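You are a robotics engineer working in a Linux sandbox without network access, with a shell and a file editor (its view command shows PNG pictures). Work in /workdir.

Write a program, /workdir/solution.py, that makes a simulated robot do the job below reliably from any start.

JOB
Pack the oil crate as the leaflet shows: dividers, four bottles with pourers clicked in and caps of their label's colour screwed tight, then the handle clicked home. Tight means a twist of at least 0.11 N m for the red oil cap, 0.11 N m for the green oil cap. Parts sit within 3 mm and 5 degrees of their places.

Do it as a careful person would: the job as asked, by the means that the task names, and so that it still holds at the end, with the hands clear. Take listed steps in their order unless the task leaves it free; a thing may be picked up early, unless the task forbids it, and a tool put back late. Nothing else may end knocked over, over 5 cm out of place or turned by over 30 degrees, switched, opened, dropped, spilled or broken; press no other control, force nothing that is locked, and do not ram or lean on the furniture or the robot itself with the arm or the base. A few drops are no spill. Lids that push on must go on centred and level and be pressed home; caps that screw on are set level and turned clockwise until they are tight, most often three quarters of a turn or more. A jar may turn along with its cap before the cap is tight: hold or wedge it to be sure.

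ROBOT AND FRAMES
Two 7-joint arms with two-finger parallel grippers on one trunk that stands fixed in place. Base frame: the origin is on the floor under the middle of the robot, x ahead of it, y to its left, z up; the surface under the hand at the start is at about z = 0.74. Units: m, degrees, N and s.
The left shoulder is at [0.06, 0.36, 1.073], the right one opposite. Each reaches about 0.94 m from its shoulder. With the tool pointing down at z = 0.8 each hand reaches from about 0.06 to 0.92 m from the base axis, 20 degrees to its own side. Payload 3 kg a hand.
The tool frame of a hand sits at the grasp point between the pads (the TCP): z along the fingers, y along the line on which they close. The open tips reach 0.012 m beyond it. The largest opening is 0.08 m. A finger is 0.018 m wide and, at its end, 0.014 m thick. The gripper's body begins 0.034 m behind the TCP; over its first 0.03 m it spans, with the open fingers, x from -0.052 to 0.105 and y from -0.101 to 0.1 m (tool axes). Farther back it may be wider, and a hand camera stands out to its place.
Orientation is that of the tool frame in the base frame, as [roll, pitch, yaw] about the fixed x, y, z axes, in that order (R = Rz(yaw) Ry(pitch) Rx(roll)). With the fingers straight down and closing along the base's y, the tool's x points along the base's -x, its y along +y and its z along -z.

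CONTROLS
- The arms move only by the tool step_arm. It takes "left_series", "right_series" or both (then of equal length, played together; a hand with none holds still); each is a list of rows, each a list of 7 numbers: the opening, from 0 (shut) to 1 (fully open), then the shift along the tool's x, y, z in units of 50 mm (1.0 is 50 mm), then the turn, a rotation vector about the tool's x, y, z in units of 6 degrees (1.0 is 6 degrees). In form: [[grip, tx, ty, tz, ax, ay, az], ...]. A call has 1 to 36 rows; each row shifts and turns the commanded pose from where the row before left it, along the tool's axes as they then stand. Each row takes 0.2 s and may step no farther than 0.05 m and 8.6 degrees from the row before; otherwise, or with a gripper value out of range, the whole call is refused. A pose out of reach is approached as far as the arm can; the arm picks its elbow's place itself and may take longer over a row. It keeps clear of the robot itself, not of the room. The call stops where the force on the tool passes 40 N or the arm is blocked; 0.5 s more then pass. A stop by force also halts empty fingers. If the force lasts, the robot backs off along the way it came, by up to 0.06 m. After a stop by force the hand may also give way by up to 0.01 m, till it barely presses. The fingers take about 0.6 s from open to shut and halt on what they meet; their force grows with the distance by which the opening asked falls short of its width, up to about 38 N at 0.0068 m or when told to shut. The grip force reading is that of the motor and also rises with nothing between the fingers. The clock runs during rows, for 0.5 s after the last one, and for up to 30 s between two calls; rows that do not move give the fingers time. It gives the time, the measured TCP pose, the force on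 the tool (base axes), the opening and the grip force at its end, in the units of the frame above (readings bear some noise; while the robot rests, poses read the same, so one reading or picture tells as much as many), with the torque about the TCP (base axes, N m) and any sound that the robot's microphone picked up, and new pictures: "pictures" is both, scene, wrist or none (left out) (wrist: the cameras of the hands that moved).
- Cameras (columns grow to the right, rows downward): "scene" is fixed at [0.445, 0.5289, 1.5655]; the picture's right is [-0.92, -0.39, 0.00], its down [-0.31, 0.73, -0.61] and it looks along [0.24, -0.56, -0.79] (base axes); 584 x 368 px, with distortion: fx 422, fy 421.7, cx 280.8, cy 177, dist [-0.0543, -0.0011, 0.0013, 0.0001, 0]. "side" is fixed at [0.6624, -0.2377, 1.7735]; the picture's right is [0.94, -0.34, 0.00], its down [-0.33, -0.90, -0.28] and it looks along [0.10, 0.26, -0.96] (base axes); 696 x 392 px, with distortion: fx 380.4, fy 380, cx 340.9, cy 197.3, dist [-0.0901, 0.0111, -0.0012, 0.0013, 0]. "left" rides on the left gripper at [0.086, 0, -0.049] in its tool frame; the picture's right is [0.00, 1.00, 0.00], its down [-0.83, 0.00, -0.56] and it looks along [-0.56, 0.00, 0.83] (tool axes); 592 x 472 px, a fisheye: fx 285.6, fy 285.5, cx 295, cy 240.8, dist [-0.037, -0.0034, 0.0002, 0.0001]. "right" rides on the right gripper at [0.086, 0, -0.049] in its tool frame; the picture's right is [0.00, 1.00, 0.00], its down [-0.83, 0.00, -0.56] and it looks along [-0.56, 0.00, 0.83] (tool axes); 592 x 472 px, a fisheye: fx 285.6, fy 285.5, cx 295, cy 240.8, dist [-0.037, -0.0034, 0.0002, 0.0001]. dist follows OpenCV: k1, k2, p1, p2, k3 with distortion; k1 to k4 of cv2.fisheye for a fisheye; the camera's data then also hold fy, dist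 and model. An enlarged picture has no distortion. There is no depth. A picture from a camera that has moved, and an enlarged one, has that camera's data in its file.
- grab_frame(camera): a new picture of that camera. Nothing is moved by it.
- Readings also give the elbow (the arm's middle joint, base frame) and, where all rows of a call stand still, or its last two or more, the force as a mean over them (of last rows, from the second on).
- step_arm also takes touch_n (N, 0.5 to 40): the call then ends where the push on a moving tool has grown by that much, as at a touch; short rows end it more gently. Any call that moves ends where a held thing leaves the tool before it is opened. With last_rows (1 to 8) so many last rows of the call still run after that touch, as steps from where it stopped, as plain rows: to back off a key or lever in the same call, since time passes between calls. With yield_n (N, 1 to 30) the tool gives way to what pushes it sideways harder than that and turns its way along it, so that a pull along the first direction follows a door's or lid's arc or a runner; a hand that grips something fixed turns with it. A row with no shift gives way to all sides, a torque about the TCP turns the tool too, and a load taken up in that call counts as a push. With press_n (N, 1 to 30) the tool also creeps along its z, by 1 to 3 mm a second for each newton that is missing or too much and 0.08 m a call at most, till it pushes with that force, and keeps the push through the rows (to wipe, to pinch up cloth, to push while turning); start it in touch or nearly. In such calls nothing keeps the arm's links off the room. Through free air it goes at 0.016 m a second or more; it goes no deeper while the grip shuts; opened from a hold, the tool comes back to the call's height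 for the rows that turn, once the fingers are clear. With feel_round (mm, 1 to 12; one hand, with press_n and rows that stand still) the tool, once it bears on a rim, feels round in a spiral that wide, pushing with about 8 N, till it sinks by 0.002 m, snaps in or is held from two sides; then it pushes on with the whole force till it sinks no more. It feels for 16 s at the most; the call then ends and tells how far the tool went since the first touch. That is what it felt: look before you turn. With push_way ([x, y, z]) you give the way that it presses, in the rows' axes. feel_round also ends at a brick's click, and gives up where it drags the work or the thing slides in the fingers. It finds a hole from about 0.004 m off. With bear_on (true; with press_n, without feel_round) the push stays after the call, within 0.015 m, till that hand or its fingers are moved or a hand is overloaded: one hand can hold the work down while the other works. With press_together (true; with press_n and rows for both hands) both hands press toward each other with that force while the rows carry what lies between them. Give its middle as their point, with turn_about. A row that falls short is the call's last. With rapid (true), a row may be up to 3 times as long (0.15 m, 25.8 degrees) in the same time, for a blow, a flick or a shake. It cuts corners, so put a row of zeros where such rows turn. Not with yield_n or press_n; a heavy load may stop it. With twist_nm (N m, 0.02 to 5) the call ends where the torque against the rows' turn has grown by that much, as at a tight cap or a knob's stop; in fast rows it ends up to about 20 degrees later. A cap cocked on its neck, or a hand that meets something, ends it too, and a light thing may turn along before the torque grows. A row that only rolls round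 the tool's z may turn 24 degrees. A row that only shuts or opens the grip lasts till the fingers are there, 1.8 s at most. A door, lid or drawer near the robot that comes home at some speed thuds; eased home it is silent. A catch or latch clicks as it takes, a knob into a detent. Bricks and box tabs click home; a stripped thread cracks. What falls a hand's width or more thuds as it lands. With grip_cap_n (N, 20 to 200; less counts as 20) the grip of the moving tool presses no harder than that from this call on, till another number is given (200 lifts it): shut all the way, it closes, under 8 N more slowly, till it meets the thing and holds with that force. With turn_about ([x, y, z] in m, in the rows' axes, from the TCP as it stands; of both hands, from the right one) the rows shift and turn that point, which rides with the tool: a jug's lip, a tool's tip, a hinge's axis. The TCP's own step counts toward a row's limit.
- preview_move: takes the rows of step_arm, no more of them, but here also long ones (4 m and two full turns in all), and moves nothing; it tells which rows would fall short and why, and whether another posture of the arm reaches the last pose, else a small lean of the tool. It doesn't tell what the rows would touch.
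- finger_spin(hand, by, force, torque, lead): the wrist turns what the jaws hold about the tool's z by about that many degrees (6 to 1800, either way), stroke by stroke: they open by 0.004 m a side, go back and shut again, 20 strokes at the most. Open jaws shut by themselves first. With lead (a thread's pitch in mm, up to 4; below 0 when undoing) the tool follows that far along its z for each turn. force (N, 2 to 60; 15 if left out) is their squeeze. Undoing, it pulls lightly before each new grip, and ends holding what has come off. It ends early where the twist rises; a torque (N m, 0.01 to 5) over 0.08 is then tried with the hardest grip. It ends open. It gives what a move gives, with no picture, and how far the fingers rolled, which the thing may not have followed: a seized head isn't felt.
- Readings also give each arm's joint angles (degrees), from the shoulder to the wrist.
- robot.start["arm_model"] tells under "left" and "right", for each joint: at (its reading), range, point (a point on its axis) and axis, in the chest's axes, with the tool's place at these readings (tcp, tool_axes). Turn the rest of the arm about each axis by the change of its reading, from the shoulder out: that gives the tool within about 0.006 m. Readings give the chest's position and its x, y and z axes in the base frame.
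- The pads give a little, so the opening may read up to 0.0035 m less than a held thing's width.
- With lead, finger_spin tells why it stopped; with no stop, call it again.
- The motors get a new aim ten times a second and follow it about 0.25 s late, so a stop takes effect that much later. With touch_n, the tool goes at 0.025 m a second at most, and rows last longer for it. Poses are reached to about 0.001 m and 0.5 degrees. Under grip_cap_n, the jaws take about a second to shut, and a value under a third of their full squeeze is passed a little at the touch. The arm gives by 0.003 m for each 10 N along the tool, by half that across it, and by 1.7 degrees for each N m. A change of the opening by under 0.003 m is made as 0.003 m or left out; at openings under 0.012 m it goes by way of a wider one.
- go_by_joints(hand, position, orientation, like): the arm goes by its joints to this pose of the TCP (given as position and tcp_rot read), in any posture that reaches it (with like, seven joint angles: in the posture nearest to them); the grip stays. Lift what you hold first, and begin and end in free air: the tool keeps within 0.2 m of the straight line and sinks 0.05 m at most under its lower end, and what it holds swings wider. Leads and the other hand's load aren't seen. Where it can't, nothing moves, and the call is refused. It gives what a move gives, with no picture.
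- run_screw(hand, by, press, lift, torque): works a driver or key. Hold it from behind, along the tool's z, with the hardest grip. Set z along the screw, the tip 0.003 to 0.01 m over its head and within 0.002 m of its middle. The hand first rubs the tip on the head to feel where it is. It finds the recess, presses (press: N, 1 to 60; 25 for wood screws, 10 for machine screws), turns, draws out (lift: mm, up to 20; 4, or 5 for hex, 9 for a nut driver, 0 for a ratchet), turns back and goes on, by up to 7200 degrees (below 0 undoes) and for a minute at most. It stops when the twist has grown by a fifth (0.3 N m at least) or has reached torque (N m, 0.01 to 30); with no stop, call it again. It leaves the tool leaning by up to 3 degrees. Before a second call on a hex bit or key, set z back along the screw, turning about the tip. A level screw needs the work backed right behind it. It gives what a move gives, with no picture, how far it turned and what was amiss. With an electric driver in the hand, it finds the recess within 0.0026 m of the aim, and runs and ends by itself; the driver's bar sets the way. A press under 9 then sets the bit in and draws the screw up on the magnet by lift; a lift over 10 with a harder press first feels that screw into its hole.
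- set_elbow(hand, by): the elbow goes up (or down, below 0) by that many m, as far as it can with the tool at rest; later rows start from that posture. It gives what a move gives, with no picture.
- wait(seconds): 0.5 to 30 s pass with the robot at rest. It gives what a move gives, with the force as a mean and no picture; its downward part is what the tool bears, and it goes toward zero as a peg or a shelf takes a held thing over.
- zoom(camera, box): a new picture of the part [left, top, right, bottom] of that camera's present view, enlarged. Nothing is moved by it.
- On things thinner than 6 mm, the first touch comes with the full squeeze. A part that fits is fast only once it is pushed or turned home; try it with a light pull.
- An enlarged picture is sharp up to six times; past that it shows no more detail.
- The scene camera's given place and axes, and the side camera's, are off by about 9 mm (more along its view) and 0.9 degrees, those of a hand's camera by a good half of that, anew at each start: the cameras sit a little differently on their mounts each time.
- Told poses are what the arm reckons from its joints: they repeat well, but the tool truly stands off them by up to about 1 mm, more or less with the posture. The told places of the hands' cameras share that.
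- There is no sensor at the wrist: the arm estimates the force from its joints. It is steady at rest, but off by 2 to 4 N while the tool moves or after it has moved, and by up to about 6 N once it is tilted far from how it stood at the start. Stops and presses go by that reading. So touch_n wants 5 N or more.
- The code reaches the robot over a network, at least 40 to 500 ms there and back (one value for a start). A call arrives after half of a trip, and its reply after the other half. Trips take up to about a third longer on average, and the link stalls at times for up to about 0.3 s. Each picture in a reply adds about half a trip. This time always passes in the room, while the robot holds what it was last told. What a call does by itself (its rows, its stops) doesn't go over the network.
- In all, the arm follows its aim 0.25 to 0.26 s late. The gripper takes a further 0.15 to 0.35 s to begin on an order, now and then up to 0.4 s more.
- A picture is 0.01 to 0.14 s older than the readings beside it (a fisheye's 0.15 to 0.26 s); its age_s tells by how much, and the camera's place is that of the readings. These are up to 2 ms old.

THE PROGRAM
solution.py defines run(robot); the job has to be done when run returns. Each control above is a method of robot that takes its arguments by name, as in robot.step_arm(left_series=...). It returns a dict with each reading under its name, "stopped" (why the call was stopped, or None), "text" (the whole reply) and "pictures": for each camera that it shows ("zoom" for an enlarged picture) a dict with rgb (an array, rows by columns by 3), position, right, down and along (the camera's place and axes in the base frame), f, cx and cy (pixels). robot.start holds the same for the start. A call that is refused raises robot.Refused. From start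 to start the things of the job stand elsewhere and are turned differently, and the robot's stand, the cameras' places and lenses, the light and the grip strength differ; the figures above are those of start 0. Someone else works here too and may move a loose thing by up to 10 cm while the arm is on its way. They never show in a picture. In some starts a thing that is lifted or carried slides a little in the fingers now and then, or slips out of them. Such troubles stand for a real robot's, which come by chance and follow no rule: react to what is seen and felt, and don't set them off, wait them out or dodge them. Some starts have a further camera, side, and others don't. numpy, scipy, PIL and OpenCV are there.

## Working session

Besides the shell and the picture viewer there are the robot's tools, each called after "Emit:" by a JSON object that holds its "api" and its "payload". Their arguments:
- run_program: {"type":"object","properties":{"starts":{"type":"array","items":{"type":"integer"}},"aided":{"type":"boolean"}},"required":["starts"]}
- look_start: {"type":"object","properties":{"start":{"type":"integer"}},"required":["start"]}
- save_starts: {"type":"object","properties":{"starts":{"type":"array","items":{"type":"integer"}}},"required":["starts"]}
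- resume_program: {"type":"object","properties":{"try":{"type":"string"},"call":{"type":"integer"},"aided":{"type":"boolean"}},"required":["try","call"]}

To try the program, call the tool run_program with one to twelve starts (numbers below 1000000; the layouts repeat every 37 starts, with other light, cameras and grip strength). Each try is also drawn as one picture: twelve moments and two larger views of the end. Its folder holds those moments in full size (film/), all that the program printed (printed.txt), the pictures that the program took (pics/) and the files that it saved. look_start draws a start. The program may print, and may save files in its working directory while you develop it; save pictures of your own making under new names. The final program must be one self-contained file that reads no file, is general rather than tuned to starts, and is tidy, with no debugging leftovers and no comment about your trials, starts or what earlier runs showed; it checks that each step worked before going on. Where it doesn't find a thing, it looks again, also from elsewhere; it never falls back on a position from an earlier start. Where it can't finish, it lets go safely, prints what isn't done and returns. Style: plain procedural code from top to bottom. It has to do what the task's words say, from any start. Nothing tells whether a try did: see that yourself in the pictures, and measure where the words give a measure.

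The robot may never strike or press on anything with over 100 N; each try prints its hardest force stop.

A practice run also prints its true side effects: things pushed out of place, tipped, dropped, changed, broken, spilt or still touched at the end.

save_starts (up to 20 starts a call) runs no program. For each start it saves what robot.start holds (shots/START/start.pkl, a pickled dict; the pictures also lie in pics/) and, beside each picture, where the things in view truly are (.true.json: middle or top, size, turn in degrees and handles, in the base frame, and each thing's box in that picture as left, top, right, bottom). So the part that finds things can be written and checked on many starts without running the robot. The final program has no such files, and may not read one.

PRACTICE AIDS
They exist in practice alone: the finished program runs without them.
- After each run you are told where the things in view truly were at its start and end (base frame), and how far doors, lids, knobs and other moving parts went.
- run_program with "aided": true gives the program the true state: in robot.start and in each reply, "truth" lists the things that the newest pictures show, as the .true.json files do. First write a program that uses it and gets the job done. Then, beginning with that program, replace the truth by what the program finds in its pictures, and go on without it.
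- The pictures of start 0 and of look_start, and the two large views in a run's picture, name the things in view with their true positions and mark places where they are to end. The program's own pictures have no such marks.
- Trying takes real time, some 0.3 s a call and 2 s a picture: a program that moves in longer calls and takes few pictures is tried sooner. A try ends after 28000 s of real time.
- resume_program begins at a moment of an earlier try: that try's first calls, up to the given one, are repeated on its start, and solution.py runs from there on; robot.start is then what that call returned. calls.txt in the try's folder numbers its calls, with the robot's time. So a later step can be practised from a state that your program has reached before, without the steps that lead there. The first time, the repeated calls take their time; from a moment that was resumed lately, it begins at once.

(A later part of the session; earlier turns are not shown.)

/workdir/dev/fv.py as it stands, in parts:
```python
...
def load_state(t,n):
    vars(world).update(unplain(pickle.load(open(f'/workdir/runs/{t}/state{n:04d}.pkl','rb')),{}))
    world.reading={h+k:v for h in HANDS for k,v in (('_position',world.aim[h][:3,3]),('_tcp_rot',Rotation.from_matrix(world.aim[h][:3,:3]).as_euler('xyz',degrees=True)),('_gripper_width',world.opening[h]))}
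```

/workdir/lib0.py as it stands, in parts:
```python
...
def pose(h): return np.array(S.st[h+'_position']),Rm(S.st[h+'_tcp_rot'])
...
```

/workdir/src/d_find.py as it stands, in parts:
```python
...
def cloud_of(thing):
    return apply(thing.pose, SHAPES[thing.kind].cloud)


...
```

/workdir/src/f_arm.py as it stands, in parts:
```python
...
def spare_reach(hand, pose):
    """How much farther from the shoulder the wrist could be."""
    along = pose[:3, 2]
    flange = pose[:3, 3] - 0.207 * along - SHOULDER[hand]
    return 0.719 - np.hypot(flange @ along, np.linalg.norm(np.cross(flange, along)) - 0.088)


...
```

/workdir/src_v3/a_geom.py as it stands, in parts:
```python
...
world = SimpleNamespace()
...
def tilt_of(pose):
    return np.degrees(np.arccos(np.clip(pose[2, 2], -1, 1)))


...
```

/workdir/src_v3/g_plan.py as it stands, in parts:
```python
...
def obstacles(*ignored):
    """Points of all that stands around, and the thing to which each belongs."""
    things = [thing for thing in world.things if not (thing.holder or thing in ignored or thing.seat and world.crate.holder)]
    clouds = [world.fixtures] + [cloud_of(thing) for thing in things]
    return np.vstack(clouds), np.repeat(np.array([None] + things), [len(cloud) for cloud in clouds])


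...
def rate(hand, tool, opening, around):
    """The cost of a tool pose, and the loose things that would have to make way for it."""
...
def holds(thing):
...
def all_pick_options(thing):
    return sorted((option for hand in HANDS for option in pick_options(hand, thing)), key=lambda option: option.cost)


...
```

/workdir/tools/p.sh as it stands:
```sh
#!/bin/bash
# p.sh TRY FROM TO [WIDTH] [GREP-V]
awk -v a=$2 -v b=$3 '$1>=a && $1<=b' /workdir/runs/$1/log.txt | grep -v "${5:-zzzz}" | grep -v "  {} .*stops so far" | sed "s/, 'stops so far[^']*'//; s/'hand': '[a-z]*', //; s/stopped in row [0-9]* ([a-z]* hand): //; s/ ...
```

Emit:
{"api": "run_program", "payload": {"starts": [26,25,28,29,30,32,33,34,35,36], "aided": true}}

```text
start 26: the program ran to its end; ended at 379 s after 115 calls; force stops 0; side effects: none; picture: runs/035_start26/film.png
truly, at the start (base frame, m): oil gift crate middle [0.699, -0.125, 0.773], turned -44.0 degrees; slotted divider middle [0.803, 0.136, 0.773], turned -90.0 degrees; slotted divider middle [0.848, 0.136, 0.773], turned -90.0 degrees; sesame oil bottle middle [0.728, 0.186, 0.809], turned -90.0 degrees; sesame oil bottle middle [0.712, -0.439, 0.809], turned -92.0 degrees; perilla oil bottle middle [0.73, 0.071, 0.809], turned 10.0 degrees; perilla oil bottle middle [0.737, -0.31, 0.809], turned -154.0 degrees; oil pourer middle [0.619, 0.151, 0.756], turned -75.0 degrees; red oil cap middle [0.6, 0.054, 0.76], turned 159.0 degrees; oil pourer middle [0.695, -0.381, 0.756], turned 159.0 degrees; red oil cap middle [0.617, -0.301, 0.76], turned -92.0 degrees; oil pourer middle [0.551, 0.14, 0.751], turned -72.0 degrees; green oil cap middle [0.625, 0.238, 0.76], turned 146.0 degrees; oil pourer middle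 [0.644, -0.359, 0.756], turned -92.0 degrees; green oil cap middle [0.594, -0.453, 0.76], turned -113.0 degrees; crate handle middle [0.823, -0.393, 0.825], turned -92.0 degrees
truly, at the end (base frame, m): oil gift crate middle [0.629, -0.095, 0.773], turned -44.0 degrees; slotted divider middle [0.628, -0.095, 0.776], turned -44.0 degrees; slotted divider middle [0.766, 0.202, 0.747], turned -134.0 degrees; sesame oil bottle middle [0.709, 0.296, 0.804], turned -80.0 degrees; sesame oil bottle middle [0.712, -0.439, 0.809], turned -92.0 degrees; perilla oil bottle middle [0.73, 0.071, 0.809], turned 10.0 degrees; perilla oil bottle middle [0.737, -0.31, 0.809], turned -154.0 degrees; oil pourer middle [0.619, 0.151, 0.756], turned -75.0 degrees; red oil cap middle [0.6, 0.054, 0.76], turned 159.0 degrees; oil pourer middle [0.695, -0.381, 0.756], turned 159.0 degrees; red oil cap middle [0.617, -0.301, 0.76], turned -92.0 degrees; oil pourer middle [0.551, 0.14, 0.751], turned -72.0 degrees; green oil cap middle [0.625, 0.238, 0.76], turned 146.0 degrees; oil pourer middle [0.644, -0.359, 0.756], turned -92.0 degrees; green oil cap middle [0.594, -0.453, 0.76], turned -113.0 degrees; crate handle middle [0.823, -0.393, 0.825], turned -92.0 degrees
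Trouble: the divider slipped out of the left hand.
Trouble: no way is found to pack a divider.
Trouble: no way is found to pack a divider.
Trouble: no way is found to pack a divider.
Trouble: no way is found to pack a divider.
Trouble: no way is found to pack a divider.
Trouble: no way is found to pack a divider.
Trouble: no way is found to pack a divider.
Not done: divider, green bottle, red bottle, green bottle, red bottle, pourer, pourer, pourer, pourer, green cap, red cap, green cap, red cap, handle.
VERDICT 16 14

start 25: the program ran to its end; ended at 1137 s after 443 calls; force stops 0; side effects: none; picture: runs/035_start25/film.png
truly, at the start (base frame, m): oil gift crate middle [0.732, -0.048, 0.773], turned -155.0 degrees; slotted divider middle [0.745, 0.185, 0.773], turned -90.0 degrees; slotted divider middle [0.79, 0.185, 0.773], turned -90.0 degrees; sesame oil bottle middle [0.681, 0.257, 0.809], turned 145.0 degrees; sesame oil bottle middle [0.673, -0.375, 0.809], turned 83.0 degrees; perilla oil bottle middle [0.687, 0.166, 0.809], turned 41.0 degrees; perilla oil bottle middle [0.674, -0.262, 0.809], turned 121.0 degrees; oil pourer middle [0.523, 0.017, 0.75], turned -125.0 degrees; red oil cap middle [0.556, 0.159, 0.76], turned -125.0 degrees; oil pourer middle [0.574, -0.337, 0.756], turned -141.0 degrees; red oil cap middle [0.594, -0.26, 0.76], turned 103.0 degrees; oil pourer middle [0.503, 0.112, 0.751], turned 40.0 degrees; green oil cap middle [0.637, 0.332, 0.755], turned -126.0 degrees; oil pourer middle [0.572, -0.103, 0.751], turned 57.0 degrees; green oil cap middle [0.525, -0.356, 0.76], turned 153.0 degrees; crate handle middle [0.764, -0.367, 0.825], turned -98.0 degrees
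truly, at the end (base frame, m): oil gift crate middle [0.68, -0.047, 0.773], turned -148.0 degrees; slotted divider middle [0.68, -0.047, 0.776], turned -58.0 degrees; sesame oil bottle middle [0.687, -0.01, 0.812], turned -148.0 degrees; sesame oil bottle middle [0.643, -0.038, 0.812], turned 32.0 degrees; perilla oil bottle middle [0.672, -0.084, 0.812], turned 33.0 degrees; perilla oil bottle middle [0.716, -0.056, 0.812], turned -148.0 degrees; red oil cap middle [0.687, -0.01, 0.879], turned -136.0 degrees; red oil cap middle [0.643, -0.038, 0.879], turned 95.0 degrees; green oil cap middle [0.672, -0.084, 0.879], turned -135.0 degrees; green oil cap middle [0.716, -0.056, 0.879], turned 142.0 degrees; crate handle middle [0.68, -0.047, 0.856], turned -148.0 degrees; handle tray middle [0.66, -0.352, 0.752], turned -98.0 degrees
Trouble: the divider slipped out of the left hand.
The crate is packed.
VERDICT 16 []

start 28: the program ran to its end; ended at 1147 s after 426 calls; force stops 0; side effects: none; picture: runs/035_start28/film.png
truly, at the start (base frame, m): oil gift crate middle [0.783, -0.089, 0.773], turned 87.0 degrees; slotted divider middle [0.845, 0.185, 0.773], turned -90.0 degrees; slotted divider middle [0.89, 0.185, 0.773], turned -90.0 degrees; sesame oil bottle middle [0.766, 0.218, 0.809], turned -9.0 degrees; sesame oil bottle middle [0.8, -0.379, 0.809], turned -171.0 degrees; perilla oil bottle middle [0.766, 0.09, 0.809], turned -85.0 degrees; perilla oil bottle middle [0.744, -0.261, 0.809], turned -12.0 degrees; oil pourer middle [0.639, 0.25, 0.756], turned -68.0 degrees; red oil cap middle [0.693, 0.076, 0.76], turned 97.0 degrees; oil pourer middle [0.686, -0.268, 0.756], turned -170.0 degrees; red oil cap middle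 [0.672, -0.113, 0.755], turned -169.0 degrees; oil pourer middle [0.701, 0.143, 0.756], turned -6.0 degrees; green oil cap middle [0.698, 0.263, 0.76], turned -69.0 degrees; oil pourer middle [0.668, -0.175, 0.751], turned 154.0 degrees; green oil cap middle [0.701, -0.436, 0.76], turned -3.0 degrees; crate handle middle [0.882, -0.355, 0.825], turned -92.0 degrees
truly, at the end (base frame, m): oil gift crate middle [0.675, -0.052, 0.773], turned 85.0 degrees; slotted divider middle [0.675, -0.052, 0.776], turned -95.0 degrees; sesame oil bottle middle [0.651, -0.024, 0.812], turned -93.0 degrees; sesame oil bottle middle [0.646, -0.076, 0.812], turned -95.0 degrees; perilla oil bottle middle [0.699, -0.082, 0.812], turned -95.0 degrees; perilla oil bottle middle [0.704, -0.029, 0.812], turned 85.0 degrees; red oil cap middle [0.646, -0.076, 0.879], turned 60.0 degrees; red oil cap middle [0.651, -0.024, 0.879], turned 107.0 degrees; green oil cap middle [0.704, -0.029, 0.879], turned -58.0 degrees; green oil cap middle [0.699, -0.082, 0.879], turned -52.0 degrees; crate handle middle [0.675, -0.052, 0.856], turned -95.0 degrees
Trouble: the red cap isn't where it was.
The crate is packed.
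VERDICT 15 []

start 29: the program ran to its end; ended at 1084 s after 455 calls; force stops 0; side effects: none; picture: runs/035_start29/film.png
truly, at the start (base frame, m): oil gift crate middle [0.793, -0.095, 0.773], turned -92.0 degrees; slotted divider middle [0.845, 0.135, 0.773], turned -90.0 degrees; slotted divider middle [0.89, 0.135, 0.773], turned -90.0 degrees; sesame oil bottle middle [0.754, 0.172, 0.809], turned -12.0 degrees; sesame oil bottle middle [0.794, -0.42, 0.809], turned -79.0 degrees; perilla oil bottle middle [0.757, 0.057, 0.809], turned 39.0 degrees; perilla oil bottle middle [0.799, -0.306, 0.809], turned -179.0 degrees; oil pourer middle [0.791, 0.282, 0.751], turned 132.0 degrees; red oil cap middle [0.603, 0.075, 0.755], turned 65.0 degrees; oil pourer middle [0.695, -0.416, 0.756], turned -78.0 degrees; red oil cap middle [0.66, -0.183, 0.755], turned 41.0 degrees; oil pourer middle [0.637, 0.139, 0.756], turned 99.0 degrees; green oil cap middle [0.604, 0.272, 0.755], turned -124.0 degrees; oil pourer middle [0.668, -0.32, 0.756], turned -171.0 degrees; green oil cap middle [0.64, -0.375, 0.76], turned 166.0 degrees; crate handle middle [0.87, -0.359, 0.825], turned -91.0 degrees
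truly, at the end (base frame, m): oil gift crate middle [0.649, -0.076, 0.773], turned -93.0 degrees; slotted divider middle [0.65, -0.076, 0.776], turned -93.0 degrees; sesame oil bottle middle [0.621, -0.101, 0.812], turned -93.0 degrees; sesame oil bottle middle [0.625, -0.048, 0.812], turned -90.0 degrees; perilla oil bottle middle [0.677, -0.052, 0.812], turned 87.0 degrees; perilla oil bottle middle [0.675, -0.104, 0.812], turned -91.0 degrees; red oil cap middle [0.621, -0.101, 0.879], turned 19.0 degrees; red oil cap middle [0.625, -0.048, 0.879], turned 9.0 degrees; green oil cap middle [0.677, -0.052, 0.879], turned -124.0 degrees; green oil cap middle [0.675, -0.104, 0.879], turned 119.0 degrees; crate handle middle [0.649, -0.076, 0.856], turned -93.0 degrees
Trouble: the pourer isn't where it was.
The crate is packed.
VERDICT 16 []

start 30: the program ran to its end; ended at 1239 s after 460 calls; force stops 0; side effects: none; picture: runs/035_start30/film.png
truly, at the start (base frame, m): oil gift crate middle [0.749, -0.041, 0.773], turned 123.0 degrees; slotted divider middle [0.849, 0.213, 0.773], turned -91.0 degrees; slotted divider middle [0.894, 0.212, 0.773], turned -91.0 degrees; sesame oil bottle middle [0.757, 0.309, 0.809], turned 20.0 degrees; sesame oil bottle middle [0.77, -0.325, 0.809], turned -90.0 degrees; perilla oil bottle middle [0.742, 0.221, 0.809], turned 10.0 degrees; perilla oil bottle middle [0.783, -0.241, 0.809], turned 27.0 degrees; oil pourer middle [0.606, 0.092, 0.751], turned 119.0 degrees; red oil cap middle [0.699, 0.148, 0.76], turned 18.0 degrees; oil pourer middle [0.677, -0.301, 0.756], turned -155.0 degrees; red oil cap middle [0.67, -0.19, 0.76], turned -90.0 degrees; oil pourer middle [0.673, 0.215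, 0.756], turned -126.0 degrees; green oil cap middle [0.665, 0.283, 0.76], turned -48.0 degrees; oil pourer middle [0.666, -0.249, 0.756], turned 42.0 degrees; green oil cap middle [0.598, -0.384, 0.755], turned 177.0 degrees; crate handle middle [0.88, -0.275, 0.825], turned -90.0 degrees
truly, at the end (base frame, m): oil gift crate middle [0.675, -0.039, 0.773], turned 121.0 degrees; slotted divider middle [0.675, -0.04, 0.776], turned -59.0 degrees; slotted divider middle [0.675, -0.04, 0.776], turned -149.0 degrees; sesame oil bottle middle [0.638, -0.03, 0.812], turned -57.0 degrees; sesame oil bottle middle [0.665, -0.076, 0.812], turned -59.0 degrees; perilla oil bottle middle [0.711, -0.049, 0.812], turned -59.0 degrees; perilla oil bottle middle [0.684, -0.004, 0.812], turned 120.0 degrees; red oil cap middle [0.665, -0.076, 0.879], turned 2.0 degrees; red oil cap middle [0.638, -0.03, 0.879], turned -89.0 degrees; green oil cap middle [0.711, -0.049, 0.879], turned -139.0 degrees; green oil cap middle [0.684, -0.004, 0.879], turned -119.0 degrees; crate handle middle [0.675, -0.039, 0.856], turned -59.0 degrees
Trouble: the crate slipped out of the left hand.
The crate is packed.
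VERDICT 15 []

start 32: the program ran to its end; ended at 603 s after 200 calls; force stops 0; side effects: none; picture: runs/035_start32/film.png
truly, at the start (base frame, m): oil gift crate middle [0.687, 0.012, 0.773], turned 173.0 degrees; slotted divider middle [0.695, 0.285, 0.773], turned -90.0 degrees; slotted divider middle [0.74, 0.285, 0.773], turned -90.0 degrees; sesame oil bottle middle [0.638, 0.33, 0.809], turned 178.0 degrees; sesame oil bottle middle [0.519, -0.031, 0.804], turned 43.0 degrees; perilla oil bottle middle [0.62, 0.235, 0.809], turned -90.0 degrees; perilla oil bottle middle [0.662, -0.168, 0.809], turned -13.0 degrees; oil pourer middle [0.588, 0.431, 0.751], turned -16.0 degrees; red oil cap middle [0.493, 0.285, 0.76], turned -149.0 degrees; oil pourer middle [0.523, -0.253, 0.756], turned -171.0 degrees; red oil cap middle [0.52, -0.14, 0.76], turned -90.0 degrees; oil pourer middle [0.565, 0.209, 0.756], turned 105.0 degrees; green oil cap middle [0.52, 0.37, 0.76], turned -90.0 degrees; oil pourer middle [0.563, -0.248, 0.756], turned -16.0 degrees; green oil cap middle [0.535, -0.329, 0.76], turned 136.0 degrees; crate handle middle [0.73, -0.225, 0.825], turned -90.0 degrees
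truly, at the end (base frame, m): oil gift crate middle [0.686, 0.009, 0.773], turned 172.0 degrees; slotted divider middle [0.686, 0.009, 0.776], turned -8.0 degrees; slotted divider middle [0.686, 0.009, 0.776], turned -98.0 degrees; sesame oil bottle middle [0.708, -0.02, 0.812], turned 173.0 degrees; sesame oil bottle middle [0.605, -0.088, 0.775], turned 34.0 degrees; perilla oil bottle middle [0.663, 0.04, 0.812], turned 172.0 degrees; perilla oil bottle middle [0.658, -0.168, 0.809], turned -12.0 degrees; oil pourer middle [0.588, 0.431, 0.751], turned -16.0 degrees; red oil cap middle [0.493, 0.285, 0.76], turned -149.0 degrees; oil pourer middle [0.523, -0.254, 0.756], turned -171.0 degrees; red oil cap middle [0.52, -0.141, 0.76], turned -90.0 degrees; oil pourer middle [0.565, 0.209, 0.756], turned 105.0 degrees; green oil cap middle [0.52, 0.37, 0.76], turned -90.0 degrees; oil pourer middle [0.563, -0.249, 0.756], turned -16.0 degrees; green oil cap middle [0.535, -0.33, 0.76], turned 136.0 degrees; crate handle middle [0.73, -0.225, 0.825], turned -90.0 degrees
Trouble: the red bottle slipped out of the left hand.
Trouble: the right arm doesn't reach its aim.
Trouble: the red bottle can't be made out.
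Trouble: no way is found to stand up the red bottle.
Trouble: the red bottle can't be made out.
Trouble: the red bottle can't be made out.
Trouble: the red bottle can't be made out.
Trouble: the red bottle can't be made out.
Not done: green bottle, red bottle, pourer, pourer, pourer, pourer, green cap, red cap, green cap, red cap, handle.
VERDICT 15 11

start 33: the program ran to its end; ended at 917 s after 358 calls; force stops 0; side effects: none; picture: runs/035_start33/film.png
truly, at the start (base frame, m): oil gift crate middle [0.637, -0.005, 0.773], turned 89.0 degrees; slotted divider middle [0.698, 0.291, 0.773], turned -92.0 degrees; slotted divider middle [0.743, 0.289, 0.773], turned -92.0 degrees; sesame oil bottle middle [0.646, 0.344, 0.809], turned 145.0 degrees; sesame oil bottle middle [0.62, -0.275, 0.809], turned -90.0 degrees; perilla oil bottle middle [0.619, 0.206, 0.809], turned 157.0 degrees; perilla oil bottle middle [0.596, -0.164, 0.809], turned 35.0 degrees; oil pourer middle [0.49, 0.138, 0.751], turned -166.0 degrees; red oil cap middle [0.504, 0.198, 0.76], turned 159.0 degrees; oil pourer middle [0.565, -0.281, 0.756], turned -60.0 degrees; red oil cap middle [0.52, -0.14, 0.76], turned -90.0 degrees; oil pourer middle [0.498, 0.257, 0.756], turned -165.0 degrees; green oil cap middle [0.548, 0.403, 0.76], turned -105.0 degrees; oil pourer middle [0.538, -0.189, 0.756], turned 6.0 degrees; green oil cap middle [0.498, -0.372, 0.755], turned 146.0 degrees; crate handle middle [0.73, -0.225, 0.825], turned -90.0 degrees
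truly, at the end (base frame, m): oil gift crate middle [0.644, -0.006, 0.773], turned 89.0 degrees; slotted divider middle [0.644, -0.006, 0.776], turned -91.0 degrees; slotted divider middle [0.645, -0.005, 0.776], turned -1.0 degrees; sesame oil bottle middle [0.617, -0.031, 0.812], turned 89.0 degrees; sesame oil bottle middle [0.619, 0.022, 0.812], turned -92.0 degrees; perilla oil bottle middle [0.67, -0.033, 0.812], turned 89.0 degrees; perilla oil bottle middle [0.671, 0.021, 0.812], turned 88.0 degrees; red oil cap middle [0.619, 0.022, 0.879], turned 156.0 degrees; red oil cap middle [0.617, -0.031, 0.879], turned -91.0 degrees; green oil cap middle [0.67, -0.033, 0.879], turned -153.0 degrees; green oil cap middle [0.671, 0.021, 0.879], turned -168.0 degrees; crate handle middle [0.644, -0.006, 0.856], turned -91.0 degrees; divider tray middle [0.628, 0.294, 0.748], turned -92.0 degrees; handle tray middle [0.625, -0.225, 0.752], turned -90.0 degrees
The crate is packed.
VERDICT 18 []

start 34: the program ran to its end; ended at 1256 s after 509 calls; force stops 0; side effects: none; picture: runs/035_start34/film.png
truly, at the start (base frame, m): oil gift crate middle [0.772, -0.06, 0.773], turned 128.0 degrees; slotted divider middle [0.797, 0.202, 0.773], turned -89.0 degrees; slotted divider middle [0.842, 0.203, 0.773], turned -89.0 degrees; sesame oil bottle middle [0.724, 0.277, 0.809], turned -133.0 degrees; sesame oil bottle middle [0.705, -0.366, 0.809], turned 152.0 degrees; perilla oil bottle middle [0.69, 0.158, 0.809], turned -83.0 degrees; perilla oil bottle middle [0.747, -0.272, 0.809], turned 29.0 degrees; oil pourer middle [0.664, 0.306, 0.756], turned -105.0 degrees; red oil cap middle [0.628, 0.127, 0.76], turned 126.0 degrees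; oil pourer middle [0.627, -0.308, 0.756], turned -33.0 degrees; red oil cap middle [0.623, -0.146, 0.755], turned -62.0 degrees; oil pourer middle [0.553, 0.116, 0.751], turned 64.0 degrees; green oil cap middle [0.605, 0.261, 0.76], turned -6.0 degrees; oil pourer middle [0.672, -0.289, 0.756], turned 0.0 degrees; green oil cap middle [0.553, -0.386, 0.755], turned 89.0 degrees; crate handle middle [0.83, -0.325, 0.825], turned -90.0 degrees
truly, at the end (base frame, m): oil gift crate middle [0.642, -0.006, 0.773], turned 111.0 degrees; sesame oil bottle middle [0.627, -0.04, 0.812], turned 112.0 degrees; sesame oil bottle middle [0.609, 0.01, 0.812], turned 111.0 degrees; perilla oil bottle middle [0.657, 0.028, 0.812], turned -69.0 degrees; perilla oil bottle middle [0.676, -0.023, 0.812], turned 111.0 degrees; red oil cap middle [0.627, -0.041, 0.879], turned -122.0 degrees; red oil cap middle [0.609, 0.01, 0.879], turned -148.0 degrees; green oil cap middle [0.676, -0.023, 0.879], turned -31.0 degrees; green oil cap middle [0.657, 0.028, 0.879], turned 155.0 degrees; crate handle middle [0.642, -0.006, 0.856], turned -69.0 degrees
Trouble: the divider won't go in.
Trouble: the left arm doesn't reach its aim.
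Trouble: the divider won't go in.
The crate is packed.
VERDICT 15 []

start 35: the program ran to its end; ended at 290 s after 74 calls; force stops 0; side effects: none; picture: runs/035_start35/film.png
truly, at the start (base frame, m): oil gift crate middle [0.781, -0.12, 0.773], turned 62.0 degrees; slotted divider middle [0.845, 0.135, 0.773], turned -90.0 degrees; slotted divider middle [0.89, 0.134, 0.773], turned -90.0 degrees; sesame oil bottle middle [0.756, 0.233, 0.809], turned 104.0 degrees; sesame oil bottle middle [0.743, -0.41, 0.809], turned 70.0 degrees; perilla oil bottle middle [0.757, 0.065, 0.809], turned 37.0 degrees; perilla oil bottle middle [0.751, -0.288, 0.809], turned 50.0 degrees; oil pourer middle [0.727, 0.15, 0.756], turned 9.0 degrees; red oil cap middle [0.663, 0.037, 0.76], turned -112.0 degrees; oil pourer middle [0.663, -0.413, 0.756], turned -27.0 degrees; red oil cap middle [0.66, -0.297, 0.76], turned 157.0 degrees; oil pourer middle [0.663, 0.115, 0.756], turned -96.0 degrees; green oil cap middle [0.67, 0.22, 0.76], turned -90.0 degrees; oil pourer middle [0.662, -0.205, 0.751], turned -39.0 degrees; green oil cap middle [0.711, -0.472, 0.76], turned -107.0 degrees; crate handle middle [0.88, -0.375, 0.825], turned -90.0 degrees
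truly, at the end (base frame, m): oil gift crate middle [0.641, -0.08, 0.773], turned 92.0 degrees; slotted divider middle [0.845, 0.135, 0.773], turned -90.0 degrees; slotted divider middle [0.89, 0.134, 0.773], turned -90.0 degrees; sesame oil bottle middle [0.756, 0.233, 0.809], turned 104.0 degrees; sesame oil bottle middle [0.743, -0.41, 0.809], turned 70.0 degrees; perilla oil bottle middle [0.757, 0.065, 0.809], turned 37.0 degrees; perilla oil bottle middle [0.751, -0.288, 0.809], turned 50.0 degrees; oil pourer middle [0.727, 0.15, 0.756], turned 9.0 degrees; red oil cap middle [0.663, 0.037, 0.76], turned -112.0 degrees; oil pourer middle [0.663, -0.413, 0.756], turned -27.0 degrees; red oil cap middle [0.66, -0.297, 0.76], turned 157.0 degrees; oil pourer middle [0.663, 0.115, 0.756], turned -96.0 degrees; green oil cap middle [0.67, 0.22, 0.76], turned -90.0 degrees; oil pourer middle [0.662, -0.205, 0.751], turned -39.0 degrees; green oil cap middle [0.711, -0.472, 0.76], turned -107.0 degrees; crate handle middle [0.88, -0.375, 0.825], turned -90.0 degrees
Trouble: no way is found to pack a divider.
Trouble: no way is found to pack a divider.
Trouble: no way is found to pack a divider.
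Trouble: no way is found to pack a divider.
Trouble: no way is found to pack a divider.
Trouble: no way is found to pack a divider.
Trouble: no way is found to pack a divider.
Trouble: no way is found to pack a divider.
Not done: divider, divider, green bottle, red bottle, green bottle, red bottle, pourer, pourer, pourer, pourer, green cap, red cap, green cap, red cap, handle.
VERDICT 16 15

start 36: the program ran to its end; ended at 1098 s after 394 calls; force stops 0; side effects: none; picture: runs/035_start36/film.png
truly, at the start (base frame, m): oil gift crate middle [0.784, -0.089, 0.773], turned 122.0 degrees; slotted divider middle [0.795, 0.185, 0.773], turned -90.0 degrees; slotted divider middle [0.84, 0.185, 0.773], turned -90.0 degrees; sesame oil bottle middle [0.727, 0.259, 0.809], turned -94.0 degrees; sesame oil bottle middle [0.739, -0.37, 0.809], turned -76.0 degrees; perilla oil bottle middle [0.69, 0.129, 0.809], turned -130.0 degrees; perilla oil bottle middle [0.731, -0.249, 0.809], turned -42.0 degrees; oil pourer middle [0.587, 0.228, 0.756], turned 113.0 degrees; red oil cap middle [0.633, 0.196, 0.76], turned 167.0 degrees; oil pourer middle [0.634, -0.381, 0.756], turned -86.0 degrees; red oil cap middle [0.619, -0.134, 0.755], turned 152.0 degrees; oil pourer middle [0.555, 0.173, 0.751], turned -35.0 degrees; green oil cap middle [0.688, 0.337, 0.755], turned 150.0 degrees; oil pourer middle [0.646, -0.285, 0.756], turned 165.0 degrees; green oil cap middle [0.569, -0.278, 0.76], turned 49.0 degrees; crate handle middle [0.811, -0.34, 0.825], turned -86.0 degrees
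truly, at the end (base frame, m): oil gift crate middle [0.678, -0.028, 0.773], turned 167.0 degrees; slotted divider middle [0.679, -0.028, 0.776], turned -13.0 degrees; slotted divider middle [0.679, -0.028, 0.776], turned -102.0 degrees; sesame oil bottle middle [0.647, -0.047, 0.812], turned 167.0 degrees; sesame oil bottle middle [0.698, -0.061, 0.812], turned -13.0 degrees; perilla oil bottle middle [0.659, 0.004, 0.812], turned 167.0 degrees; perilla oil bottle middle [0.71, -0.008, 0.812], turned -11.0 degrees; red oil cap middle [0.698, -0.061, 0.879], turned 149.0 degrees; red oil cap middle [0.647, -0.047, 0.879], turned -153.0 degrees; green oil cap middle [0.659, 0.004, 0.879], turned -177.0 degrees; green oil cap middle [0.71, -0.008, 0.879], turned -6.0 degrees; crate handle middle [0.678, -0.028, 0.856], turned -13.0 degrees; handle tray middle [0.706, -0.347, 0.752], turned -86.0 degrees
The crate is packed.
VERDICT 15 []
```

```bash
cd /workdir && python tools/sm.py 035 | cut -c1-900; for s in 26 25 30 32; do echo == $s; grep -B7 -m1 "left the tool" runs/035_start$s/log.txt | grep -v "locate crate" | cut -c1-170;  grep -B3 -A2 -m1 "slipped" runs/035_start$s/log.txt | cut -c1-170 | tail -3; done
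```

```text
035_start25 1136s: 7 STOCK missing [] [('pourer', [0.523, 0.017, 0.751], 112)] | 10 INSPECT pourer [0.523, 0.017, 0.751] q 0.34 err [0.4 0.4 0.7] yaw 0.0 tilt 112.0/112 | 23 INSPECT pourer [0.523, -0.001, 0.751] q 0.28 err [ 0.6 -0.1 0.4] yaw 0.0 tilt 64.0/64 | 38 INSPECT pourer [0.522, -0.002, 0.752] q 0.35 err [ 0.3 -0.1 0.5] yaw 0.0 tilt 0.0/0 | 85 TROUBLE the divider slipped out of the left hand | 89 TRUTH divider None off by [ -3. -5. -25.] tilt 176 | 93 STOCK missing [] [('divider', [0.787, 0.18, 0.793], 179)] | 103 TRUTH divider left off by [ -1. -0. -20.] tilt 179 | 104 TRUTH divider left off by [ 0. 0. -20.] tilt 179 | 111 EASE divider False h 18.7 wiggles ['0.8145>0.1'] | 349 EASE green cap False h 12.8 wiggles [] | 354 EASE green cap False h 12.7 wiggles [] | 393 HOME red cap False [ 0.7 -1. 9.8] ([0.674, -0.037], -154.0 | 443 VERDICT 16 []
035_start26 377s: 59 'heard: thud, thud', 'stopped in row 7 (left hand): the held | 59 TROUBLE the divider slipped out of the left hand | 67 STOCK missing [] [('divider', [0.766, 0.203, 0.747], 90)] | 67 TROUBLE no way is found to pack a divider | 74 STOCK missing [] [('divider', [0.766, 0.203, 0.747], 90)] | 74 TROUBLE no way is found to pack a divider | 81 STOCK missing [] [('divider', [0.766, 0.202, 0.747], 90)] | 81 TROUBLE no way is found to pack a divider | 88 STOCK missing [] [('divider', [0.765, 0.203, 0.747], 90)] | 88 TROUBLE no way is found to pack a divider | 95 STOCK missing [] [('divider', [0.766, 0.202, 0.747], 90)] | 95 TROUBLE no way is found to pack a divider | 102 STOCK missing [] [('divider', [0.766, 0.203, 0.747], 90)] | 102 TROUBLE no way is found to pack a divider | 109 STOCK missing [] [('divider', [0.766, 0.202, 0.747], 90)] | 109 TROUBLE no way is found to pack 
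035_start28 1146s: 38 TRUTH red cap None off by [-29. 64. 0.] tilt 0 | 39 TROUBLE the red cap isn't where it was | 42 TRUTH red cap None off by [-38. 84. 0.] tilt 0 | 426 VERDICT 15 []
035_start29 1084s: 248 TRUTH pourer None off by [10. 66. -1.] tilt 0 | 249 TROUBLE the pourer isn't where it was | 405 HOME red cap False [0.3 0.4 9. ] ([0.648, -0.076], -93.0) | 455 VERDICT 16 []
035_start30 1237s: 63 TROUBLE the crate slipped out of the left hand | 67 TRUTH crate None off by [ -1. 3. -25.] tilt 0 | 460 VERDICT 15 []
035_start32 602s: 102 'heard: thud', 'stopped in row 6 (left hand): the held thing | 102 TROUBLE the red bottle slipped out of the left hand | 110 STOCK missing [] [('red bottle', [0.602, -0.088, 0.763], 90)] | 112 TRUTH red bottle None off by [-3. -3. 13.] tilt 79 | 113 INSPECT red bottle [0.593, -0.083, 0.763] q 0.29 err [ -6.3 8.4 -13. ] yaw 88.1 tilt 90.0/79 | 115 TRUTH red bottle None off by [ 6. -8. 13.] tilt 79 | 126 TROUBLE the right arm doesn't reach its aim | 137 TRUTH red bottle None off by [12. -5. 12.] tilt 80 | 141 STOCK missing [] [('red bottle', [0.601, -0.086, 0.763], 90)] | 144 TROUBLE the red bottle can't be made out | 151 STOCK missing [] [('red bottle', [0.607, -0.094, 0.763], 90)] | 153 TRUTH red bottle None off by [-2. 6. 12.] tilt 80 | 154 INSPECT red bottle [0.62, -0.098, 0.763] q 0.28 err [ 14.6 -10.2 -12. ] yaw -80.8 tilt 90.0/80 | 154 TROUBLE no way is found t
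035_start33 916s: 341 grip handle True q 0.56 n 278 change [-0.5 0.2 1.4] [-3.9 -0.3 -0. ] err [-0.2 0.9 0.2] yaw 0.4 tilt 4.1/4 | 358 VERDICT 18 []
035_start34 1256s: 26 TRUTH divider left off by [ -3. 3. -16.] tilt 10 | 27 TRUTH divider left off by [ -3. 3. -15.] tilt 10 | 31 EASE divider False h 57.7 wiggles ['0.8543>1.9'] | 33 TRUTH divider left off by [ -6. 8. -18.] tilt 22 | 37 EASE divider False h 57.1 wiggles ['0.8546>2.4'] | 39 TRUTH divider left off by [ -8. 10. -18.] tilt 26 | 52 EASE divider False h 46.3 wiggles ['0.8533>3.0', '0.8501>2.5', '0.8446 | 54 TRUTH divider left off by [-12. 15. -19.] tilt 40 | 63 EASE divider False h 47.2 wiggles ['0.8517>1.6', '0.8484>1.9', '0.8418 | 64 TROUBLE the divider won't go in | 67 TROUBLE the left arm doesn't reach its aim | 70 EASE divider False h 35.8 wiggles [] | 75 TRUTH crate None off by [-15. 5. 1.] tilt 0 | 82 TRUTH divider None off by [ 4. 27. -0.] tilt 7 | 101 TRUTH divider left off by [-9. 22. -1.] tilt 0 | 102 TRUTH divider left off by [-9. 22. -0.] tilt 0 | 106 EASE divide
035_start35 289s: 19 TROUBLE no way is found to pack a divider | 26 TROUBLE no way is found to pack a divider | 33 TROUBLE no way is found to pack a divider | 40 TROUBLE no way is found to pack a divider | 47 TROUBLE no way is found to pack a divider | 54 TROUBLE no way is found to pack a divider | 61 TROUBLE no way is found to pack a divider | 68 TROUBLE no way is found to pack a divider | 74 VERDICT 16 ['divider OUT', 'divider OUT', 'red bottle OUT', 'red bottle OUT', 'green bottle OUT', 'green bottle OUT', 'pourer OUT', 'red cap OUT', 'po
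035_start36 1096s: 219 EASE red cap False h 11.7 wiggles [] | 224 EASE red cap False h 12.0 wiggles [] | 262 EASE green cap False h 11.5 wiggles [] | 268 EASE green cap False h 14.2 wiggles [] | 342 HOME red cap False [-0.8 0.5 9.1] ([0.676, -0.029], 167.0) | 394 VERDICT 15 []
== 26
50 137s   locate divider True q 0.62 n 222 moved [-0.4  0.1  0.1] err [ 0.   1.4 -0.7] yaw -0.2 tilt 0.0/0
50 137s   HOME divider True [-0.4  0.1  0. ] ([0.629, -0.095], -44.0)
50 137s STATE stage 1 cpu 41
50 137s TAKE left divider [0.845, 0.165, 0.792] yaw -90 lean 4 -> seat [0.648, -0.074, 0.794] yaw -134 lean 0 cost 4.1
51 142s   locate divider True q 0.84 n 82 moved [-0.1  0.6  0. ] err [-0.4  1.7  0. ] yaw -0.2 tilt 179.8/180
56 148s     l  {'touch_n': 8} [0.8452, 0.1656, 0.7922] [176.3, -0.1, 89.8] F [-1.1, 1.1, 0.0] w 0.0227 []
57 149s   width 0.0045
59 153s     l  {} [0.7996, 0.1107, 0.9478] [177.3, -0.5, 79.6] F [0.7, 2.0, 1.0] w 0.0 ['heard: thud, thud', 'stopped in row 7 (left hand): the held thing left the tool']
59 153s TROUBLE the divider slipped out of the left hand
67 179s   locate divider False q 0.08 n 487 moved [0. 0. 0.] err [  29.4 -119.1  181.4] yaw 33.6 tilt 177.3/90
67 179s STOCK missing [] [('divider', [0.766, 0.203, 0.747], 90)]
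== 25
80 192s   locate divider True q 0.73 n 227 moved [-0.2  0.1 -0.1] err [0.4 0.1 1. ] yaw 0.2 tilt 0.0/0
80 192s   HOME divider True [-0.2  0.1  0. ] ([0.671, -0.038], -155.0)
80 192s STATE stage 1 cpu 44
80 192s TAKE left divider [0.791, 0.157, 0.792] yaw -90 lean 1 -> seat [0.683, -0.063, 0.796] yaw -65 lean 0 cost 2.1
81 196s   locate divider True q 0.77 n 82 moved [-0.3  0.5  0. ] err [1.  0.7 0.1] yaw 0.1 tilt 178.9/180
83 199s     l  {'touch_n': 8} [0.7907, 0.1577, 0.7923] [178.9, -0.2, 90.2] F [2.5, 1.7, 0.7] w 0.0227 []
84 200s   width 0.0045
85 201s     l  {} [0.7909, 0.1576, 0.8168] [178.9, -0.2, 90.3] F [1.3, 0.1, 0.6] w 0.0 ['stopped in row 2 (left hand): the held thing left the tool']
85 201s TROUBLE the divider slipped out of the left hand
89 212s TRUTH divider None off by [ -3.  -5. -25.] tilt 176
93 226s STOCK missing [] [('divider', [0.787, 0.18, 0.793], 179)]
== 30
47 132s   width 0.0047
57 164s STOCK missing [] []
57 164s STATE stage 0 cpu 44
57 164s TAKE left crate [0.688, -0.049, 0.798] yaw -57 lean 0 -> table [0.608, -0.049, 0.798] yaw -57 lean 0 cost 0.0
61 185s     l  {'touch_n': 8} [0.6881, -0.0502, 0.7986] [-179.9, -0.1, 123.2] F [-3.3, 1.3, 3.4] w 0.0245 []
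62 187s   width 0.009
63 188s     l  {} [0.6881, -0.0499, 0.8233] [-179.9, -0.1, 123.2] F [-1.5, 0.5, 2.7] w 0.0 ['stopped in row 2 (left hand): the held thing left the tool']
63 188s TROUBLE the crate slipped out of the left hand
67 198s TRUTH crate None off by [ -1.   3. -25.] tilt 0
71 213s   locate crate False q 0.35 n 1567 moved [0. 0. 0.] err [ 1.2 -2.8 25.1] yaw 1.2 tilt 0.1/0
== 32
95 202s   locate green bottle True q 0.54 n 306 moved [-0.4 -0.1  1.1] err [0.3 0.6 1. ] yaw -0.9 tilt 0.0/0
95 202s   HOME green bottle True [-0.4 -0.1  0. ] ([0.686, 0.009], 172.0)
95 202s STATE stage 2 cpu 43
95 202s TAKE left red bottle [0.52, -0.03, 0.861] yaw -93 lean 0 -> seat [0.656, -0.013, 0.869] yaw -143 lean 0 cost 0.5
96 206s   locate red bottle True q 0.66 n 175 moved [-0.4  0.3  0.2] err [0.5 0.9 0.2] yaw -1.2 tilt 0.0/0
99 210s     l  {'touch_n': 8} [0.5191, -0.0307, 0.8612] [179.7, -0.1, 86.7] F [-0.6, -0.6, -0.3] w 0.0416 []
100 212s   width 0.0259
102 215s     l  {} [0.5271, -0.0293, 1.0274] [180.0, 0.2, 84.6] F [-0.7, -0.8, 2.1] w 0.0 ['heard: thud', 'stopped in row 6 (left hand): the held thing left the tool']
102 215s TROUBLE the red bottle slipped out of the left hand
110 238s   locate red bottle False q 0.23 n 254 moved [0. 0. 0.] err [-72.   61.1 195.3] yaw 13.6 tilt 0.2/79
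110 238s STOCK missing [] [('red bottle', [0.602, -0.088, 0.763], 90)]
```

```bash
cd /workdir && tools/p.sh 035_start35 0 20 170 | grep -v "^.*locate"; cd dev; python - <<'EOF'
from fv import *
load_state('035_start35',19)
D=sorted((t for t in world.things if t.kind=='divider'),key=lambda t:t.pose[0,3])
for d in D:
    print(d.pose[:3,3],tilt_of(d.pose),[(o.hand,round(o.cost,1),len(o.blockers)) for o in all_pick_options(d)[:3]])
d=D[0];ar=obstacles(d)
for way in holds(d)[:40:4]:
    pick=d.pose@way.hold@way.lean;print(way.cost,spare_reach('left',pick),rate('left',pick,.023,ar)[0])
pts=world.fixtures;im=np.zeros((700,1400,3),np.uint8)
for p in pts: cv2.circle(im,(int((0.62-p[1])*1000),int((1.08-p[0])*1000)),4,(0,int(min(255,(p[2]-.74)*2500)),120),-1)
for t in world.things:
    for p in cloud_of(t): cv2.circle(im,(int((0.62-p[1])*1000),int((1.08-p[0])*1000)),1,(255,255,255),-1)
cv2.imwrite('/workdir/view/a.png',np.vstack([im[:600,200:1300],cv2.resize(cv2.imread(sorted(glob.glob('/workdir/runs/035_start35/pics/000_scene.png'))[0]),(1100,693))[100:600]]))
EOF
```

```text
7 19s STOCK missing [] []
7 19s STATE stage 0 cpu 40
7 19s TAKE right crate [0.746, -0.071, 0.798] yaw 62 lean 0 -> table [0.586, -0.056, 0.798] yaw 92 lean 0 cost 0.0
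12 64s r {t: 8} [0.7457, -0.0702, 0.7987] [-179.9, -0.1, -118.0] F [-1.3, 0.0, 0.4] w 0.025 []
13 66s width 0.0089
16 72s r {t: 6} [0.586, -0.0554, 0.7984] [-179.9, 0.1, -88.2] F [-1.6, -1.7, 0.7] w 0.0089 ['TOUCH']
19 75s STATE stage 0 cpu 41
19 75s TROUBLE no way is found to pack a divider
[0.891 0.133 0.801] 178.38331452049988 []
[ 0.92  -0.462  0.745] 3.858621813025374 []
2.4 -0.08512643251962615 inf
0.0 -0.05234537800267036 inf
0.6 -0.04452268733751508 inf
1.7999999999999998 -0.07673563080670753 inf
2.16 -0.07273691933324422 inf
2.16 -0.04129825334406678 inf
1.56 -0.06464087896240311 inf
3.36 -0.08120293402863654 inf
0.96 -0.04827476813101461 inf
1.56 -0.04041701896139771 inf
```

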